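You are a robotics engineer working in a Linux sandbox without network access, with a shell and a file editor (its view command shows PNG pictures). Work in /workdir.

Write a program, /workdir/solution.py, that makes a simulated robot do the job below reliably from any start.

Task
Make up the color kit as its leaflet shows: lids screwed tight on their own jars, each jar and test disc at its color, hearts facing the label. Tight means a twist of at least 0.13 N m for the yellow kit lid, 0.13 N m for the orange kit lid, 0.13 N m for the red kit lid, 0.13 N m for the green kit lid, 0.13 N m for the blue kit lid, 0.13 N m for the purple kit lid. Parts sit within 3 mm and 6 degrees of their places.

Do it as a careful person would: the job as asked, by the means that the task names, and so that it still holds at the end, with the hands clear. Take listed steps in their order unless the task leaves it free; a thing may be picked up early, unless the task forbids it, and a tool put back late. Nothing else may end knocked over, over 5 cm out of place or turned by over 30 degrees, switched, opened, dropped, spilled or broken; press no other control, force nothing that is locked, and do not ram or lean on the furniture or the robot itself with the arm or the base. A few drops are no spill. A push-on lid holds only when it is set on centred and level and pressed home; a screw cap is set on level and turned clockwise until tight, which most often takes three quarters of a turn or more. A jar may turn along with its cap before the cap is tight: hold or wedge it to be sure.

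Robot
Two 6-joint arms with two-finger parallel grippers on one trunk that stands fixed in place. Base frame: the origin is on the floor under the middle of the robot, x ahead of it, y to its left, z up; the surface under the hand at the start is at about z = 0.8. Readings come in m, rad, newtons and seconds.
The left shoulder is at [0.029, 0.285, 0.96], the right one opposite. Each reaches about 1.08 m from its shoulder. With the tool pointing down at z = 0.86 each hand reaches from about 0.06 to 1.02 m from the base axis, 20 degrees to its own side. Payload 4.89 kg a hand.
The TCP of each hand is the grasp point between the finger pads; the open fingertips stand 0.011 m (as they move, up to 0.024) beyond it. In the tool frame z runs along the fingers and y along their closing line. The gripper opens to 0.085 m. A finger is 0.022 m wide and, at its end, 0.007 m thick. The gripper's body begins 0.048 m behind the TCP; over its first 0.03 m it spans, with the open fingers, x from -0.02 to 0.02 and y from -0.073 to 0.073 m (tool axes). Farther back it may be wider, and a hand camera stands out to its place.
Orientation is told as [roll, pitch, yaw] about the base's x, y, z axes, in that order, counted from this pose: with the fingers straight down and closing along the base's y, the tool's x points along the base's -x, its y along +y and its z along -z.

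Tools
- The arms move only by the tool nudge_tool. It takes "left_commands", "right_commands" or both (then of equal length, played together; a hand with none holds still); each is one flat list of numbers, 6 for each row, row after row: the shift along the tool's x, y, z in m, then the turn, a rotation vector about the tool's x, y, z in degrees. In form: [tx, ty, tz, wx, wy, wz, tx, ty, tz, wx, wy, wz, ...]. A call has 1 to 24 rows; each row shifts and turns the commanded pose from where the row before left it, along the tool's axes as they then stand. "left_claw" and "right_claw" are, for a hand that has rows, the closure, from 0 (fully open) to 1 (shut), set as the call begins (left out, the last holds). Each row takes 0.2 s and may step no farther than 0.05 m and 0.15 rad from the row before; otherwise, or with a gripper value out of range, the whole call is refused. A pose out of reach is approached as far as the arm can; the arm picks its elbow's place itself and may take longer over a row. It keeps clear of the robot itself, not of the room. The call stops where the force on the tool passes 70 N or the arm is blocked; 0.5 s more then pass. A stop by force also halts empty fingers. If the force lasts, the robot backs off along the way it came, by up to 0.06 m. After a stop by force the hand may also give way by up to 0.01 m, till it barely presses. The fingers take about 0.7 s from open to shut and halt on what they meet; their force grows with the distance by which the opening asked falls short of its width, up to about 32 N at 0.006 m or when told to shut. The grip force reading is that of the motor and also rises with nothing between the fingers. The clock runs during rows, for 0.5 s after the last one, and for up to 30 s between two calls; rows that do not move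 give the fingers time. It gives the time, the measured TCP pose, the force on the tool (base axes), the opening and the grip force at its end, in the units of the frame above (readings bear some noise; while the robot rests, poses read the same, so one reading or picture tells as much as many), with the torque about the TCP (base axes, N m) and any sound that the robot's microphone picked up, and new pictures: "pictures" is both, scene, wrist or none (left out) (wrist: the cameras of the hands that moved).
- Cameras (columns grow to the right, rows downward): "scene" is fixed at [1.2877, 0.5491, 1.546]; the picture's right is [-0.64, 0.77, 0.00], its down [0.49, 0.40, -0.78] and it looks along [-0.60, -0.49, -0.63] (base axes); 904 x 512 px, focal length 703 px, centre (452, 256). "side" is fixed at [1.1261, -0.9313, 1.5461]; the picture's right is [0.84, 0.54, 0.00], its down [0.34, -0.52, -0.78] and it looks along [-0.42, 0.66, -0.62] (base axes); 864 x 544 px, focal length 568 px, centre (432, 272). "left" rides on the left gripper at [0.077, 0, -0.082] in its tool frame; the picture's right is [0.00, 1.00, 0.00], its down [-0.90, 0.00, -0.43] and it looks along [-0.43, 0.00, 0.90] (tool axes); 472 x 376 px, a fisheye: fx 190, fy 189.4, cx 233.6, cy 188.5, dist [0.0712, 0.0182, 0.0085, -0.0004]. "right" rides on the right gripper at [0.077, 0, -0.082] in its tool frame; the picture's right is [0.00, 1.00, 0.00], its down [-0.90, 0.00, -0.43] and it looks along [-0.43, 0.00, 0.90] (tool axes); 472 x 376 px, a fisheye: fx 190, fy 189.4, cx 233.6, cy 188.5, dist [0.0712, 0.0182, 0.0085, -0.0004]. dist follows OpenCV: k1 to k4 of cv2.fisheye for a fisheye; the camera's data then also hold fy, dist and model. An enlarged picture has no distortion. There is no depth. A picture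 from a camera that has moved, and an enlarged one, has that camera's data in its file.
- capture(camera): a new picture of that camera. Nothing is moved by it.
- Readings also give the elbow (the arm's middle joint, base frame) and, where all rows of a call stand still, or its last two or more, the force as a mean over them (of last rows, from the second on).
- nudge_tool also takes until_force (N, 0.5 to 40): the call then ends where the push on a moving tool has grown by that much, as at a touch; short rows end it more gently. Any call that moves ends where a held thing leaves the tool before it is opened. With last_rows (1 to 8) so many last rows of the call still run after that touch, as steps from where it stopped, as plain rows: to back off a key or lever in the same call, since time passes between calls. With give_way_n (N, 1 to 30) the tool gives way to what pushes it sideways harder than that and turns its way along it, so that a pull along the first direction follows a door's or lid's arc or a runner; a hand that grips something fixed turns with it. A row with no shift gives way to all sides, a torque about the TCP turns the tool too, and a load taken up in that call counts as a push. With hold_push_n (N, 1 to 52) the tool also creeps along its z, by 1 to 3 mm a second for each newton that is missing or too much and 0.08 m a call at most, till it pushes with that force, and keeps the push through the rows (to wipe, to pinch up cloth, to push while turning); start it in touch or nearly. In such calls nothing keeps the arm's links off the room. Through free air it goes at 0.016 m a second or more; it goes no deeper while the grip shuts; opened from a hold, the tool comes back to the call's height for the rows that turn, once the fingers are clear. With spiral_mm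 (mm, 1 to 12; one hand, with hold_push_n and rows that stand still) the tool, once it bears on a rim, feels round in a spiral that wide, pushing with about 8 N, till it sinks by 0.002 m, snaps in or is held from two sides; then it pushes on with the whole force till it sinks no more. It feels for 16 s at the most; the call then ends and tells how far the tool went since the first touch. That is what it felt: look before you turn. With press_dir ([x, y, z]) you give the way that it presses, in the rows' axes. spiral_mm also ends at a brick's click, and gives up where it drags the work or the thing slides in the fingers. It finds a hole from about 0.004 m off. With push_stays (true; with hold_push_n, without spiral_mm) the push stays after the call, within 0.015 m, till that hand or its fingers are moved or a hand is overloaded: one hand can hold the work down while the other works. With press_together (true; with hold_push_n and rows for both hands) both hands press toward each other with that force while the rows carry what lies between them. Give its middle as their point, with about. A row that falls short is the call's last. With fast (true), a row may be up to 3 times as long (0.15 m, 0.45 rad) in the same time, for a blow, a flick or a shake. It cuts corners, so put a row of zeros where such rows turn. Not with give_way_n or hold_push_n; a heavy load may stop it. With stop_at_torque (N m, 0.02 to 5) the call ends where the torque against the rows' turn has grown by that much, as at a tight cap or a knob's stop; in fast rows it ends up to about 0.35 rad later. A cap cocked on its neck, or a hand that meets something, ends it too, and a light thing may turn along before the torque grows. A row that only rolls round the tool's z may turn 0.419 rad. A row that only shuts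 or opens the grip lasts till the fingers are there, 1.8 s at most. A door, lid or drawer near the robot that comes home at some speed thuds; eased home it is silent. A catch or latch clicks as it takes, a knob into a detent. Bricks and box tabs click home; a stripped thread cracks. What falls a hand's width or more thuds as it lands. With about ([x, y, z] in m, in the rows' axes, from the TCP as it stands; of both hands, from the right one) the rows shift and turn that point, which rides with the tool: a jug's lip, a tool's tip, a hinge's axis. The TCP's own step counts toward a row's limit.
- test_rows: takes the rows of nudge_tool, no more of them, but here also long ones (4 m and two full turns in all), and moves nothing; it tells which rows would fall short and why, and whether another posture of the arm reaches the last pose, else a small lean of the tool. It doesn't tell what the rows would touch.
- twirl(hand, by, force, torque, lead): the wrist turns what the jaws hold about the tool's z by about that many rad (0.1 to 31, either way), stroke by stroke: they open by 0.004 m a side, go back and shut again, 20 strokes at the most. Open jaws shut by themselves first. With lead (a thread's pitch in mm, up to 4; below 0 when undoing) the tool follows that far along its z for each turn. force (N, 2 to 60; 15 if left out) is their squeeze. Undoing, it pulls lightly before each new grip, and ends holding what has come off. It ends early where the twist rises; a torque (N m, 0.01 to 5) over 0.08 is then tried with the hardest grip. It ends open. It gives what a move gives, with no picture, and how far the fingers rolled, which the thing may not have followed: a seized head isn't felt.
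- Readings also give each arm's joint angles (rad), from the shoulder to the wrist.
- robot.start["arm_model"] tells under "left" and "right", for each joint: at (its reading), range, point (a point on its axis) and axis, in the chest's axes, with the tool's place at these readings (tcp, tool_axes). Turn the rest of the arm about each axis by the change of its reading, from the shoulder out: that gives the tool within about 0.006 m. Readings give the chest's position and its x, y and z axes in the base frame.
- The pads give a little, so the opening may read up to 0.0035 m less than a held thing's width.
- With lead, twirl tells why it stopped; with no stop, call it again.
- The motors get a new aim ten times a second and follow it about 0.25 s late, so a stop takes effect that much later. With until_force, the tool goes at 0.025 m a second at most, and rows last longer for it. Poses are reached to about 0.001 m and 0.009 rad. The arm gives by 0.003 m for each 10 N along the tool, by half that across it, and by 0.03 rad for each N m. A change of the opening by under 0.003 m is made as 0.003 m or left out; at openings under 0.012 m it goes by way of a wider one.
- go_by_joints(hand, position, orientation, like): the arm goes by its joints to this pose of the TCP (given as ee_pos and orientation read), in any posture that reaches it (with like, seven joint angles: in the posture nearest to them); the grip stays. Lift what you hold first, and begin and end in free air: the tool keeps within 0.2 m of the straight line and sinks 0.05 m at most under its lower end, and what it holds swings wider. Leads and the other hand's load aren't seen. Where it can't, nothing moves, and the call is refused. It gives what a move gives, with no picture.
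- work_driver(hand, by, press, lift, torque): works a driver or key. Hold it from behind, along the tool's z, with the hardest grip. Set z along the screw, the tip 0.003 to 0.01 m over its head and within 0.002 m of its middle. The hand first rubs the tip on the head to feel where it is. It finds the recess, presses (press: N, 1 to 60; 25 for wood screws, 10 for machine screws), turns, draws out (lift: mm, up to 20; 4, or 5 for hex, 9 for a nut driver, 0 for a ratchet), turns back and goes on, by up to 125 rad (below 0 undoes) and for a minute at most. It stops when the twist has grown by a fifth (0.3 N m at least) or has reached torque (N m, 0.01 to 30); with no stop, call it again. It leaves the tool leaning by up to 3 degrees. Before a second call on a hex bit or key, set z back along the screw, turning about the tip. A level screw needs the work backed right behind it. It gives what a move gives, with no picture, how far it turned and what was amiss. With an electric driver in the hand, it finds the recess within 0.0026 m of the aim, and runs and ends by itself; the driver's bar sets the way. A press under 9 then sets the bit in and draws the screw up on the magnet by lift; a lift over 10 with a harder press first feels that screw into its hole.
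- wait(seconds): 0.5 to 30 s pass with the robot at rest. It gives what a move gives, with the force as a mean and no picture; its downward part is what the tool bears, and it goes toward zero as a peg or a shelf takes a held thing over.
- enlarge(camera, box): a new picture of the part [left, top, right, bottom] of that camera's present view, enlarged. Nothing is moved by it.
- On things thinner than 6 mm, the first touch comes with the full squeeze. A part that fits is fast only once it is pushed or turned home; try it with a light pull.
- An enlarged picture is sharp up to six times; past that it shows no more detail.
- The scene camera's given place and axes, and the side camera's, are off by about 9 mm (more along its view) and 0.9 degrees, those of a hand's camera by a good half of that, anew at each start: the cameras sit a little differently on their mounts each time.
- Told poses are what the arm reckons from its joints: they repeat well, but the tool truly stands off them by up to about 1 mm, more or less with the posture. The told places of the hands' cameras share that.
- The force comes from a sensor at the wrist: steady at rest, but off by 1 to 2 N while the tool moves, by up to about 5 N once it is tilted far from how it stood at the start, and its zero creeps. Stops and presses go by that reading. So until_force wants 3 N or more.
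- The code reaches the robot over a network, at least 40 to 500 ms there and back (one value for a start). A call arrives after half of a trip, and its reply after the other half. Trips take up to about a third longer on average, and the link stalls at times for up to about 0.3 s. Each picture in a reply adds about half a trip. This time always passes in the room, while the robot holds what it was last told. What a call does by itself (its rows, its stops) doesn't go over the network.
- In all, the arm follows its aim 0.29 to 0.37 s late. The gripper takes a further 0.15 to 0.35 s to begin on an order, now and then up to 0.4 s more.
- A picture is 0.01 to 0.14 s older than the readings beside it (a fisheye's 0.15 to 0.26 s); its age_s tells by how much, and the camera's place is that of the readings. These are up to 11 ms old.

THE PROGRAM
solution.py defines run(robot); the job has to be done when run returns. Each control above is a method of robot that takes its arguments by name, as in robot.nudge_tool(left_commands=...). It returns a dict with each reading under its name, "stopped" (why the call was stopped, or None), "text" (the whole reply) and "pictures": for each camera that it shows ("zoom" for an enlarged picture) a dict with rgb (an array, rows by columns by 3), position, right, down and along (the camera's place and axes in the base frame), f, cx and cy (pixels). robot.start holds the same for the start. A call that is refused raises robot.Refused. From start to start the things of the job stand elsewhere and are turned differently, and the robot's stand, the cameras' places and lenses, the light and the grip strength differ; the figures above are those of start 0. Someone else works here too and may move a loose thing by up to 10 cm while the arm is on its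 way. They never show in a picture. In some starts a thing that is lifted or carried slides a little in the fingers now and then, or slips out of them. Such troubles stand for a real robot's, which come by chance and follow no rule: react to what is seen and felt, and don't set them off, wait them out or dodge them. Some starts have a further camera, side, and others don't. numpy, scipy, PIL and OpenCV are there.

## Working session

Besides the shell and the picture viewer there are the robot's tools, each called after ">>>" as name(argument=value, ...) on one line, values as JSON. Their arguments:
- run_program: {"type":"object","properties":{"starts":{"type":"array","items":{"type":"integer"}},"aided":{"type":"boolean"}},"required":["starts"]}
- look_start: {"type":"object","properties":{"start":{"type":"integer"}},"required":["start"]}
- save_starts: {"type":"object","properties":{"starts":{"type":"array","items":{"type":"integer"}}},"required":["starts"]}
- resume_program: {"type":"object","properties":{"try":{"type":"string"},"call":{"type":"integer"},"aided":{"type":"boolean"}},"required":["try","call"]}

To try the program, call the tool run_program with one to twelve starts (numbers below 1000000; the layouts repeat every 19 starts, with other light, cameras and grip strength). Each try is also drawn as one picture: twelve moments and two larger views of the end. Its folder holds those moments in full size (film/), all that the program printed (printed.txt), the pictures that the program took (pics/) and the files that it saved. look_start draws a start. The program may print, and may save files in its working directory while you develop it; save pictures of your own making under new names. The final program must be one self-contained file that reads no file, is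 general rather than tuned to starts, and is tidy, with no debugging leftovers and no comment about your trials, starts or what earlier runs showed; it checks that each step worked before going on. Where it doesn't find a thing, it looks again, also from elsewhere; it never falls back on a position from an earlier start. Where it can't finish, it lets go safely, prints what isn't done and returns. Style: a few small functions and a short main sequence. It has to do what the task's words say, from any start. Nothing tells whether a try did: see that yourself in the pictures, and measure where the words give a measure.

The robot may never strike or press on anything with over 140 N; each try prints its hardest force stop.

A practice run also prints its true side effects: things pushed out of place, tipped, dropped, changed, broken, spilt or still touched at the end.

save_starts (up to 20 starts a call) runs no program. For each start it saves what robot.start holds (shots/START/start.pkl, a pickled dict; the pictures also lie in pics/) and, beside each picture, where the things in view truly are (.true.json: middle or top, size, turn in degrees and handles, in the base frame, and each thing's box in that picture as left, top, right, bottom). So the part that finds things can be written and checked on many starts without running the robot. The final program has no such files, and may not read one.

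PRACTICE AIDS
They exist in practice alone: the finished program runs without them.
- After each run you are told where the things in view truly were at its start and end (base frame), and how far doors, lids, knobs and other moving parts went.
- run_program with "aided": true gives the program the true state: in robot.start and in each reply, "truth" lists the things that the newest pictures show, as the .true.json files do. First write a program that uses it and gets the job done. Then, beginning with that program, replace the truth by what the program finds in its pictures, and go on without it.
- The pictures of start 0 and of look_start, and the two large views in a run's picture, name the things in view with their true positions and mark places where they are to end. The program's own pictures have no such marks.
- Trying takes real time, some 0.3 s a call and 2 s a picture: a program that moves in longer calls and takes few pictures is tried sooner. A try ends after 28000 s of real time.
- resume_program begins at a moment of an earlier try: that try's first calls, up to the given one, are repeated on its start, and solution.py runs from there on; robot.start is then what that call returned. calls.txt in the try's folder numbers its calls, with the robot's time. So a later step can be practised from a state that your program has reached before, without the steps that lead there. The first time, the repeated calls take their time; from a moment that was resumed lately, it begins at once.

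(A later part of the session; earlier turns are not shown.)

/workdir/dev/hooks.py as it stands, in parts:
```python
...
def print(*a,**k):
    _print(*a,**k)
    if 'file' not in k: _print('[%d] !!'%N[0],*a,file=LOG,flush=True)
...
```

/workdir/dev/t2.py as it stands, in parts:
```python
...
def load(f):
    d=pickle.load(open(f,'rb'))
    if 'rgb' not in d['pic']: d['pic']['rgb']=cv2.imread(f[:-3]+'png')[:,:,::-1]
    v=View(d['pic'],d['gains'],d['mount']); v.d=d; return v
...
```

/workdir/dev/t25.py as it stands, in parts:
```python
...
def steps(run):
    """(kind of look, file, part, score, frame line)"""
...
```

```bash
cd /workdir; cat dev/hooks.py; cat dev/ed.py; cat dev/t26.py; cat dev/t32.py; cat dev/lg.py; cat dev/build.sh; nproc; free -g; ls runs | tail -30
```

```text
# ======== development hooks
import time, pickle, json
T0=time.time(); N=[0]; NP=[0]; LAST={}
np.set_printoptions(suppress=True,linewidth=250)
def fr(f): return '%s y%.1f t%.1f'%((np.array(f.centre)*1000).round(1).tolist(),np.degrees(f.yaw),np.degrees(f.tilt))
def rl(f): return 'roll %.1f lean %.1f'%(np.degrees(f.roll),np.degrees(np.arcsin(f.axes[2,0])))
LOG=open('log.txt','w')
def log(*a): print('[%d]'%N[0],*a,file=LOG,flush=True)
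_print=print
def print(*a,**k):
    _print(*a,**k)
    if 'file' not in k: _print('[%d] !!'%N[0],*a,file=LOG,flush=True)
_call=Arm.call
def call(self,tool,**args):
    r=_call(self,tool,**args); N[0]+=1; h=self.side
    if tool in('capture','enlarge'):
        pic=list(r['pictures'].values())[0]; NP[0]=N[0]
        cv2.imwrite('p%04d.png'%N[0],pic['rgb'][:,:,::-1])
        pickle.dump(dict(pic={k:v for k,v in pic.items() if k!='rgb'},gains=self.gains,mount=self.mount,side=h,rack=tuple(LAST['job'].rack or ()),readings={k:v for k,v in self.readings.items() if k not in('pictures','arm_model')}),open('p%04d.pkl'%N[0],'wb'))
        for k in [k for k in LAST if k!='job']: del LAST[k]
        for t in r.get('truth',[]): LAST[t['name']]=t
    else:
        opts={k:v for k,v in args.items() if k in('until_force','hold_push_n','stop_at_torque','spiral_mm')}
        extra=[x[:110] for x in r['text'].split('\n') if x and not x.startswith(('hardest','stops so','truth','left_','right_','left j','right j','chest','clock','stopped'))]
        if tool=='wait': pass
        elif opts or r['stopped'] or extra or len(args.get(h+'_commands',[]))==6 and h+'_claw' in args:
            log('   ',h[0],list(opts.values()),fr(self.hand),'F',r[h+'_force'],'Tz',r[h+'_torque'][2],'w',r[h+'_gripper_width'],(r['stopped'] or '').replace('stopped in ','').replace(h+' hand','').replace('the force on the tool changed','F')[:40],extra or '')
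    return r
Arm.call=call
_fit=fit_outline
def fit_outline(view,outline,color,guess,spread,count=300):
    f,s=_fit(view,outline,color,guess,spread,count)
    if 0: log('    fit',color,fr(f),np.round(s,2),'d',((f.centre-guess.centre)*1000).round(1))
    return f,s
_mount=fit_mount
def fit_mount(s,r):
    m,e=_mount(s,r); log('mount',m.round(4),round(e,2),[len(k) for _,k in s]); return m,e
def tname(part):
    k=type(part).__name__
    return {'Jar':'%s kit jar','Lid':'%s kit lid','Disc':'%s test disc','Block':'%s block','Bottle':'%s kit bottle','LyingBottle':'%s kit bottle','FallenBottle':'%s kit bottle'}[k]%part.color
def wrapm(name):
    f=getattr(Job,name)
    def g(self,*a,**k):
        LAST['job']=self
        if name=='make':
            log('==',a[0],'clock',self.arm.readings['clock'],'real %.0f'%(time.time()-T0))
            json.dump(dict(part=str(a[0]),rack=[*self.rack.centre[:2],self.rack.yaw],arm=self.arm.side,arms={s:[x.gains.tolist(),x.mount.tolist()] for x in self.arms for s in [x.side]}),open('state%04d.json'%N[0],'w'))
        r=f(self,*a,**k)
        if name=='read_rack':
            t=LAST.get('color kit rack'); log('  rack',fr(self.rack),t and (t['centre'],t['yaw']))
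        if name=='sight':
            t=LAST.get(tname(a[0])); log('  sight %.1f'%r[1],fr(r[0]),rl(r[0]) if isinstance(a[0],Disc) else '',t and ('true',(np.array(t['centre'])*1000).round().tolist(),t['yaw'],t.get('tilt')) or '')
        if name=='take': log('  grasp',self.arm.side,fr(a[1]),'reach %.2f'%self.arm.reach([a[1]]))
        if name=='seated': log('  seated',a[0],bool(r),r and (a[0].seat(self.rack).local(r.centre)*1000).round(1))
        if name in('insert','stroke','rack_stands'): log('  '+name,r)
        return r
    setattr(Job,name,g)
for n in('make','read_rack','sight','seated','insert','stroke','calibrate','pick','take','rack_stands'): wrapm(n)
def restore(robot,state,first):
    for s in('left','right'):
        robot.start.setdefault('pictures',{})
    job=Job.__new__(Job); readings=dict(robot.start); job.arms=[]; LAST['job']=job
    for s in('right','left'):
        a=Arm.__new__(Arm); a.robot,a.side,a.readings=robot,s,readings; a.sign=1 if s=='left' else -1
        a.shoulder=np.array([0.06,0.42*a.sign,0.96]); a.gains,a.mount=map(np.array,state['arms'][s]); job.arms.append(a)
        a.first_picture=robot.capture(camera=s)['pictures'][s]; a.first_hand=hand_in(readings,s); N[0]+=1
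    N[0]+=first
    job.arm=job.arms[state['arm']=='left']; job.rack=rack_at(*state['rack']); job.lookouts=list(LOOKOUTS)
    return job
def ed(name,*pairs):
    p=f'/workdir/dev/{name}.py'; s=open(p).read()
    for a,b in zip(pairs[::2],pairs[1::2]):
        if isinstance(a,tuple):
            i=s.index(a[0]); j=s.index(a[1],i); s=s[:i]+b+s[j:]
        else:
            assert s.count(a)==1,(name,s.count(a),a); s=s.replace(a,b)
    open(p,'w').write(s)
from t25 import *
A=pickle.load(open('/workdir/v/steps19.pkl','rb'))
H=[a for a in A if a[0]=='held' and 'jar' in a[2]]
def expected(v):
    h=hand_in(v.d['readings'],v.d['side']); return h.carry(Jar.grips[0].inverse())
if __name__=='__main__':
  ims=[]; E=[]
  for i,(k,f,p,s,c,t) in enumerate(H):
    v=load(f); T=tr(v,tname(p)); g=expected(v)
    if T: E.append(np.r_[(c-T['centre'])*1000,(g.centre-T['centre'])*1000,t,T['tilt']])
    if i%10==3:
        im=np.ascontiguousarray((v.rgb[:,:,::-1]*255).astype(np.uint8)); draw(im,v,Jar.held_outline,Jar('red').seen_from(pose(T['centre']),v.eye.centre),(0,255,255)); ims.append(im)
  E=np.array(E); print('mean',E.mean(0).round(1),'sd',E.std(0).round(1),'max',np.abs(E-E.mean(0)).max(0).round(1)); print(np.sort(E[:,6]).round()[-20:],np.sort(E[:,7])[-8:])
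  mont(ims[:8],'/workdir/v/m.png',4,380)
from t26 import *
import time
from multiprocessing import Pool
class FA:
    def __init__(s,v): s.v=v
    def zoom(s,*a): return s.v
def replay(a):
    kind,f,p,s,c,t=a; v=load(f); part=mk(p); T=tr(v,tname(p)); job=Job.__new__(Job); job.arm=FA(v)
    true=T is not None and np.linalg.norm(c-T['centre'])<0.014
    k=p.split()[1]
    if kind=='held':
        g=hand_in(v.d['readings'],v.d['side']).carry(part.grips[0].inverse())
    else:
        g=pose(c if not true else np.array(T['centre'])+(0.002,-0.0015,0))
        if k=='disc': g=pose(g.centre,np.radians(T['yaw']+271) if true else 0).at_height(0.827 if kind=='seat' else 0.826)
        if k=='block': g=pose(g.centre,np.radians(T['yaw']+91) if T else 0).at_height(0.824 if kind=='seat' else 0.812)
    fr,sc=job.sight(part,[g],part.held_spread if kind=='held' else part.spread)
    return k,kind,true,s,sc,((fr.centre-T['centre'])*1000 if true else np.zeros(3)),np.degrees(fr.tilt)-(T['tilt'] if true else 0),f,p
if __name__=='__main__':
    sel=[]
    G=collections.defaultdict(list)
    for a in A: G[a[2].split()[1],a[0]].append(a)
    for (k,kind),L in G.items():
        if k in sys.argv[1:]:
            L=sorted(L,key=lambda a:a[3]); n=len(L)
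            sel+=L if n<=60 else [a for i,a in enumerate(L) if i%max(1,n//40)==0 or 0.45<a[3]<1.55 and k!='disc' and kind=='far']
    print(len(sel)); t=time.time()
    with Pool(2) as P: O=P.map(replay,sel)
    print(time.time()-t); pickle.dump(O,open('/workdir/v/o32_%s.pkl'%sys.argv[1],'wb'))
    G=collections.defaultdict(list)
    for o in O: G[o[:3]].append(o)
    for k in sorted(G):
        L=G[k]; s=np.sort([o[4] for o in L]); e=np.array([np.r_[o[5],o[6]] for o in L])
        print(k,len(L),(s[:7] if k[2] else s[-7:]).round(2),*(('mean',e.mean(0).round(1),'sd',e.std(0).round(1)) if k[2] else ()))
import sys,re
# lg.py RUN 'part' [nth] : the log of one part
run,part=sys.argv[1:3]; L=open(f'/workdir/runs/{run}/log.txt').read().split('\n'); on=False; n=0; out=[]
for l in L:
    if '] ==' in l:
        on=part in l; n+=on
        if len(sys.argv)>3: on=on and n==int(sys.argv[3])
    if on and ']   rack ' not in l: print(re.sub(r' +',' ',l)[:170])
#!/bin/bash
# build.sh [extra files] -> solution.py
cd /workdir; cat dev/p1.py dev/p2.py dev/p3.py "$@" > solution.py; python3 -c "import ast;ast.parse(open('solution.py').read())"; wc -l solution.py
2
               total        used        free      shared  buff/cache   available
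Mem:               3           0           3           0           0           3
Swap:              0           0           0
018_start13
018_start14
018_start18
018_start4
018_start7
018_start8
019_start21
019_start22
019_start24
019_start26
019_start27
019_start28
019_start30
019_start31
019_start34
019_start35
019_start36
019_start42
020_start19
020_start20
020_start25
020_start29
020_start32
020_start33
020_start37
020_start41
020_start45
020_start48
020_start50
020_start53
```

```bash
cd /workdir; cat dev/t25.py dev/t2.py; cat dev/t34.py; cat dev/t35.py; for r in 20 33 37 48 50; do echo == $r; grep -h '!!' runs/020_start$r/log.txt | head -30; done
```

```text
from t22 import *
import collections
def tname(p):
    c,k=p.split(); return {'jar':'%s kit jar','lid':'%s kit lid','disc':'%s test disc','block':'%s block','bottle':'%s kit bottle'}[k]%c
def mk(p):
    c,k=p.split(); return globals()[k.capitalize()](c)
def steps(run):
    """(kind of look, file, part, score, frame line)"""
    L=open(R+run+'/log.txt').read().split('\n'); part=None; out=[]
    for i,l in enumerate(L):
        m=re.match(r'\[(\d+)\] == (\w+ \w+)',l)
        if m: part=m[2]
        m=re.match(r'\[(\d+)\]   sight ([-\d.]+) \[(.*?)\] y(\S+) t(\S+)',l)
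        if m:
            n=re.search(r'seated (\w+ \w+)',L[i+1]); f=R+run+'/p%04d.pkl'%int(m[1]); c=np.array(eval(m[3]))/1000
            d=pickle.load(open(f,'rb')); h=d['readings'][d['side']+'_ee_pos'][2]
            kind='seat' if n else 'held' if c[2]>0.86 else 'far' if h>0.98 else 'near'
            out.append((kind,f,n[1] if n else part,float(m[2]),c,float(m[5])))
    return out
if __name__=='__main__':
    A=[s for run in RUNS for s in steps(run)]; pickle.dump(A,open('/workdir/v/steps19.pkl','wb'))
    G=collections.defaultdict(list)
    for kind,f,p,s,c,t in A: G[p.split()[1],kind].append(s)
    for k in sorted(G):
        s=np.sort(G[k]); print(k,len(s),'<0.5:',(s<0.5).sum(),s[s>=0.5][:16])
import sys,pickle; sys.path.insert(0,'/workdir/dev')
src=''.join(open(f'/workdir/dev/{n}.py').read() for n in('p1','p2','p3')); exec(src)
np.set_printoptions(suppress=True,linewidth=200)
def load(f):
    d=pickle.load(open(f,'rb'))
    if 'rgb' not in d['pic']: d['pic']['rgb']=cv2.imread(f[:-3]+'png')[:,:,::-1]
    v=View(d['pic'],d['gains'],d['mount']); v.d=d; return v
if __name__=='__main__':
  for f in ('011_start6/lsurvey','011_start6/rsurvey','011_start10/rsurvey','011_start10/lsurvey'):
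    v=load(f'/workdir/runs/{f}.pkl'); r=spot_rack(v); print(f,r.centre)
    for part in [Jar(c) for c in HUES]+[Disc('red'),Disc('green'),Block('graphite'),Bottle('green')]:
        print('  ',part,[((p.centre-r.centre)[:2]*1000).round().astype(int).tolist() for p in candidates(v,r,part)])
from t26 import *
from t32 import FA
v=load(R+'011_start10/rsurvey.pkl'); rack=spot_rack(v); print(rack.centre, v.eye.centre)
b=FallenBottle('green',np.array([0.57,0.28,0.806])); job=Job.__new__(Job); job.arm=FA(v)
im=cv2.resize((v.rgb[:,:,::-1]*255).astype(np.uint8),None,fx=3,fy=3,interpolation=cv2.INTER_CUBIC)
for p in candidates(v,rack,b):
    f,s=job.sight(b,b.guesses(p),b.spread,RISES); print(p.centre.round(3),f.centre.round(3),f.axis.round(2),s); draw(im,v,b.outline,f,(0,255,255),3)
    g=b.grips_for(f)[0]
    for n,h in ('grasp',b.stances(f,-1)[0].carry(g)),('seat',b.seat(rack).carry(g)),('view',b.viewpoint(f,-1)):
        print('  ',n,h.centre.round(3),h.axis.round(2),'yaw',np.degrees(h.yaw).round(),'cam',h.point(CAMERA_ON_HAND).round(3),[np.linalg.norm(h.point(0.26*UP)-[0.06,0.42*s,0.96]).round(2) for s in (1,-1)])
l=LyingBottle('green')
for h in l.stances(b.seat(rack),1)[0].carry(l.grips[0]),l.seat(rack).carry(l.grips[0]): print(h.centre.round(3),h.axis.round(2),np.degrees(h.yaw).round(),h.point(CAMERA_ON_HAND).round(3))
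# free spot on late pictures
ims=[im]
for run in RUNS[:6]:
    fs=sorted(glob.glob(R+run+'/p0*.pkl'))
    c=[f for f in fs if (lambda d:'dist' in d['pic'] and d['side']=='left' and d['rack'] and d['readings']['left_ee_pos'][1]-d['rack'][0][1]>0.2)(pickle.load(open(f,'rb')))]
    w=load(c[-1]); r=Frame(*w.d['rack']); sp=free_spot(w,r); print(run,c[-1][-9:],(sp-r.centre).round(3))
    i=np.ascontiguousarray((w.rgb[:,:,::-1]*255).astype(np.uint8)); cv2.circle(i,tuple(w.project(sp).astype(int)),4,(0,255,255),-1); ims.append(i)
mont(ims[1:],'/workdir/v/m2.png',3,472); cv2.imwrite('/workdir/v/m.png',im[300:900,300:1100])
from t26 import *
RUNS=[r.split('/')[-1] for r in sorted(glob.glob(R+'020_*'))]
def discs(run):
    L=open(R+run+'/log.txt').read().split('\n'); part=None; ev=collections.defaultdict(list); sp=''
    for i,l in enumerate(L):
        m=re.match(r'\[(\d+)\] == (\w+ \w+)',l)
        if m: part=m[2]
        if part and 'disc' in part:
            if '[8, 3]' in l: ev[part].append('spiral')
            elif re.search(r'\] +[lr] \[8\]',l): ev[part].append('push')
            elif 'insert' in l: ev[part].append('ins'+l.split()[-1][0])
        m=re.match(r'\[(\d+)\]   sight ([-\d.]+) \[(.*?)\] y(\S+) t\S+ roll (\S+) lean (\S+)',l)
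        if m:
            n=re.search(r'seated (\w+ \w+)',L[i+1])
            if n:
                d=pickle.load(open(R+run+'/p%04d.pkl'%int(m[1]),'rb')); s=mk(n[1]).seat(Frame(*d['rack'])).local(np.array(eval(m[3]))/1000)*1000
                ev[n[1]].append((int(m[1]),float(m[2]),s[0],s[1],float(m[5]),float(m[6])))
    return ev
if __name__=='__main__':
  for run in RUNS:
    ev=discs(run); print(run)
    for p,E in ev.items():
        out=[]; last=None
        for e in E:
            if isinstance(e,str): out.append(e); last=None
            elif last is None or abs(e[3]-last[3])>0.6 or abs(e[4]-last[4])>3: out.append('(%d s%.1f y%.1f r%.0f l%.0f)'%(e[0],e[1],e[3],e[4],e[5])); last=e
        print('  ',p[:6],*out[:8])
== 20
[74] !! blue jar: not in the fingers
[630] !! red disc: not in its place
[728] !! green bottle: gone from where it was seen
[749] !! green bottle: gone from where it was seen
[770] !! green bottle: gone from where it was seen
[873] !! purple disc: not in its place
[905] !! green bottle: gone from where it was seen
[927] !! green bottle: gone from where it was seen
[948] !! green bottle: gone from where it was seen
[1011] !! Not done: purple disc, green bottle.
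== 33
[540] !! blue disc: not in its place
[550] !! blue disc: the fingers met something
[560] !! blue disc: the fingers met something
[641] !! orange disc: not found
[681] !! orange disc: not in the fingers
[700] !! orange disc: not in the fingers
[883] !! blue disc: the fingers met something
[893] !! blue disc: the fingers met something
[903] !! blue disc: the fingers met something
[943] !! orange disc: not in the fingers
[962] !! orange disc: not in the fingers
[982] !! orange disc: not in the fingers
[1025] !! green bottle: the fingers met something
[1067] !! green bottle: the fingers met something
[1111] !! green bottle: the fingers met something
[1164] !! Not done: blue disc, orange disc, green bottle.
== 37
[560] !! blue disc: not in the fingers
[596] !! blue disc: not in its place
[667] !! red disc: not found
[692] !! red disc: not in the fingers
[722] !! red disc: not in the fingers
[740] !! orange disc: not found
[781] !! orange disc: not in the fingers
[840] !! yellow disc: not found
[863] !! yellow disc: not found
[886] !! yellow disc: not found
[1022] !! purple disc: not in the fingers
[1042] !! blue disc: the fingers met something
[1052] !! blue disc: the fingers met something
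[1062] !! blue disc: the fingers met something
[1087] !! red disc: not in the fingers
[1105] !! red disc: not in the fingers
[1127] !! red disc: not in the fingers
[1149] !! yellow disc: not found
[1171] !! yellow disc: not found
[1193] !! yellow disc: not found
[1246] !! Not done: blue disc, red disc, yellow disc.
== 48
[558] !! green disc: not in the fingers
[596] !! red disc: not in its place
[650] !! orange disc: not in its place
[660] !! orange disc: the fingers met something
[670] !! orange disc: the fingers met something
[731] !! green bottle: not found
[779] !! green bottle: not found
[826] !! green bottle: not found
[915] !! orange disc: the fingers met something
[925] !! orange disc: the fingers met something
[993] !! green bottle: not found
[1040] !! green bottle: not found
[1089] !! green bottle: not found
[1152] !! Not done: green disc, green bottle.
== 50
[96] !! green jar: not in the fingers
[216] !! purple lid: the left arm was stopped: stopped in row 2 (left hand): the force on the tool passed its limit at 70 N (the readings are from after the stop); the commanded pose is now the measured one
[240] !! purple lid: not found
[264] !! purple lid: not found
[575] !! blue disc: not in its place
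[585] !! blue disc: the fingers met something
[595] !! blue disc: the fingers met something
[690] !! yellow disc: not in the fingers
[865] !! purple lid: not found
[889] !! purple lid: not found
[913] !! purple lid: not found
[1000] !! Not done: purple lid, green disc, yellow disc.
```

View /workdir/start0/pics/000_scene.png

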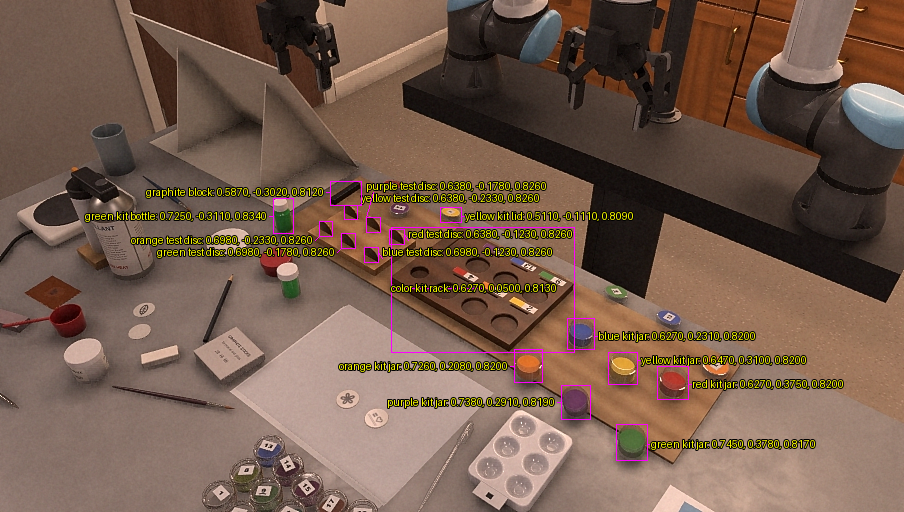

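```bash
cd /workdir/dev; cat > t36.py <<'E'
from t26 import *
RUNS=[r.split('/')[-1] for r in sorted(glob.glob(R+'020_*'))]
B=[s for run in RUNS for s in steps(run)]; pickle.dump(B,open('/workdir/v/steps20.pkl','wb'))
G=collections.defaultdict(list)
for kind,f,p,s,c,t in B: G[p.split()[1],kind].append((s,f[-18:-4]))
for k in sorted(G):
    s=np.sort([x[0] for x in G[k]]); print(k,len(s),s[:14] if k[1]!='far' else '')
print(sorted(G['disc','near'])[:24])
import json
for i in range(19):
    fs=glob.glob(f'/workdir/shots/{i}/pics/*.true.json'); T={}
    for f in fs:
        d=json.load(open(f)); d=d if isinstance(d,list) else d.get('things',d)
        for t in d: T[t['name']]=t
    if not T: continue
    r=np.array(T['color kit rack']['centre'])
    b=T.get('green kit bottle'); k=T.get('graphite block')
    print(i,r.round(3),b and ((np.array(b['centre'])-r).round(3)[:2],b['centre'][2],b.get('tilt')),k and ((np.array(k['centre'])-r).round(3)[:2],k['centre'][2],k.get('tilt')),sorted({t['centre'][2] for n,t in T.items() if 'lid' in n}))
E
python3 t36.py
```

```text
('block', 'far') 24 
('block', 'near') 12 [1.2 1.3 1.5 1.6 1.6 1.7 1.8 1.9 1.9 1.9 2.  2. ]
('block', 'seat') 36 [1.1 1.2 1.2 1.3 1.4 1.4 1.5 1.5 1.5 1.5 1.5 1.5 1.5 1.6]
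('bottle', 'far') 162 
('bottle', 'held') 7 [0.1 0.4 0.4 0.5 0.5 0.5 0.6]
('bottle', 'near') 26 [0.  0.  0.  0.  0.  0.  0.  0.  1.3 1.3 1.3 1.3 1.4 1.4]
('bottle', 'seat') 46 [0. 0. 0. 0. 0. 0. 0. 0. 0. 0. 0. 0. 0. 0.]
('disc', 'far') 246 
('disc', 'near') 170 [0.9 0.9 0.9 0.9 1.  1.  1.  1.  1.  1.  1.  1.3 1.4 1.4]
('disc', 'seat') 344 [0. 0. 0. 0. 0. 0. 0. 0. 0. 0. 0. 0. 0. 0.]
('jar', 'far') 118 
('jar', 'held') 75 [0.  0.  0.  0.6 0.6 0.8 0.9 0.9 1.  1.  1.1 1.1 1.1 1.1]
('jar', 'near') 78 [0.  0.8 0.9 1.1 1.5 1.8 1.8 1.9 1.9 1.9 2.  2.  2.  2. ]
('jar', 'seat') 80 [0.  0.  0.  0.  0.  0.  2.  2.  2.1 2.2 2.2 2.2 2.2 2.2]
('lid', 'far') 115 
('lid', 'held') 71 [0.6 0.7 0.8 0.9 0.9 1.1 1.1 1.1 1.1 1.1 1.1 1.1 1.2 1.2]
('lid', 'near') 217 [1.4 1.4 1.4 1.5 1.5 1.5 1.5 1.5 1.5 1.5 1.5 1.5 1.5 1.5]
('lid', 'seat') 291 [ 0.   0.  -0.   0.   0.   0.   1.4  1.4  1.4  1.4  1.5  1.5  1.5  1.5]
[(0.9, '_start33/p0677'), (0.9, '_start37/p0718'), (0.9, '_start37/p1083'), (0.9, '_start37/p1101'), (1.0, '_start33/p0696'), (1.0, '_start33/p0939'), (1.0, '_start33/p0958'), (1.0, '_start33/p0978'), (1.0, '_start37/p0688'), (1.0, '_start37/p0777'), (1.0, '_start37/p1123'), (1.3, '_start29/p0880'), (1.4, '_start29/p0930'), (1.4, '_start53/p0555'), (1.5, '_start25/p0918'), (1.5, '_start32/p1024'), (1.5, '_start32/p1034'), (1.6, '_start29/p0954'), (1.6, '_start37/p1017'), (1.6, '_start45/p1040'), (1.7, '_start29/p0544'), (1.7, '_start32/p0714'), (1.7, '_start45/p1019'), (1.8, '_start29/p0554')]
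0 [0.627 0.05  0.813] (array([ 0.098, -0.361]), 0.834, 0) (array([-0.04 , -0.352]), 0.812, 0) [0.809]
1 [ 0.631 -0.024  0.813] (array([ 0.049, -0.349]), 0.834, 0) (array([-0.051, -0.35 ]), 0.812, 0) [0.811]
2 [0.584 0.053 0.813] (array([ 0.102, -0.352]), 0.834, 0) (array([-0.032, -0.353]), 0.812, 0) [0.811]
3 [ 0.581 -0.034  0.813] (array([ 0.053, -0.349]), 0.834, 0) (array([-0.047, -0.351]), 0.812, 0) [0.811]
4 [0.499 0.054 0.813] (array([ 0.08 , -0.362]), 0.834, 0) (array([-0.003, -0.36 ]), 0.812, 0) [0.811]
5 [0.546 0.003 0.813] (array([-0.039, -0.226]), 0.834, 0) (array([-0.037, -0.353]), 0.812, 0) [0.811]
6 [ 0.527 -0.05   0.813] (array([ 0.06 , -0.348]), 0.834, 0) (array([-0.04 , -0.352]), 0.812, 0) [0.808]
7 [ 0.617 -0.055  0.813] (array([ 0.037, -0.346]), 0.834, 0) (array([-0.03 , -0.347]), 0.812, 0) [0.811]
8 [0.683 0.003 0.813] (array([ 0.061, -0.348]), 0.834, 0) (array([-0.039, -0.353]), 0.812, 0) [0.811]
9 [ 0.577 -0.05   0.813] (array([ 0.06 , -0.348]), 0.834, 0) (array([-0.04 , -0.352]), 0.812, 0) [0.811]
10 [0.571 0.056 0.813] (array([ 0.147, -0.346]), 0.814, 90) (array([-0.037, -0.353]), 0.812, 0) [0.811]
11 [ 0.624 -0.048  0.813] (array([ 0.062, -0.348]), 0.834, 0) (array([-0.038, -0.352]), 0.812, 0) [0.811]
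12 [0.677 0.1   0.813] (array([ 0.093, -0.349]), 0.834, 0) (array([-0.04 , -0.352]), 0.812, 0) [0.811]
13 [ 0.546 -0.033  0.813] (array([ 0.142, -0.371]), 0.834, 0) (array([ 0.   , -0.361]), 0.812, 0) [0.811]
14 [0.526 0.03  0.813] (array([ 0.08 , -0.391]), 0.834, 0) (array([-0.039, -0.382]), 0.812, 0) [0.811]
15 [ 0.627 -0.05   0.813] (array([ 0.036, -0.344]), 0.834, 0) (array([-0.04 , -0.352]), 0.812, 0) [0.811]
16 [0.577 0.    0.813] (array([-0.047, -0.306]), 0.834, 0) (array([-0.04 , -0.352]), 0.812, 0) [0.811]
17 [0.527 0.    0.813] (array([ 0.094, -0.356]), 0.834, 0) (array([-0.04 , -0.352]), 0.812, 0) [0.811]
18 [ 0.674 -0.034  0.813] (array([ 0.013, -0.364]), 0.834, 0) (array([-0.087, -0.368]), 0.812, 0) [0.811]
```

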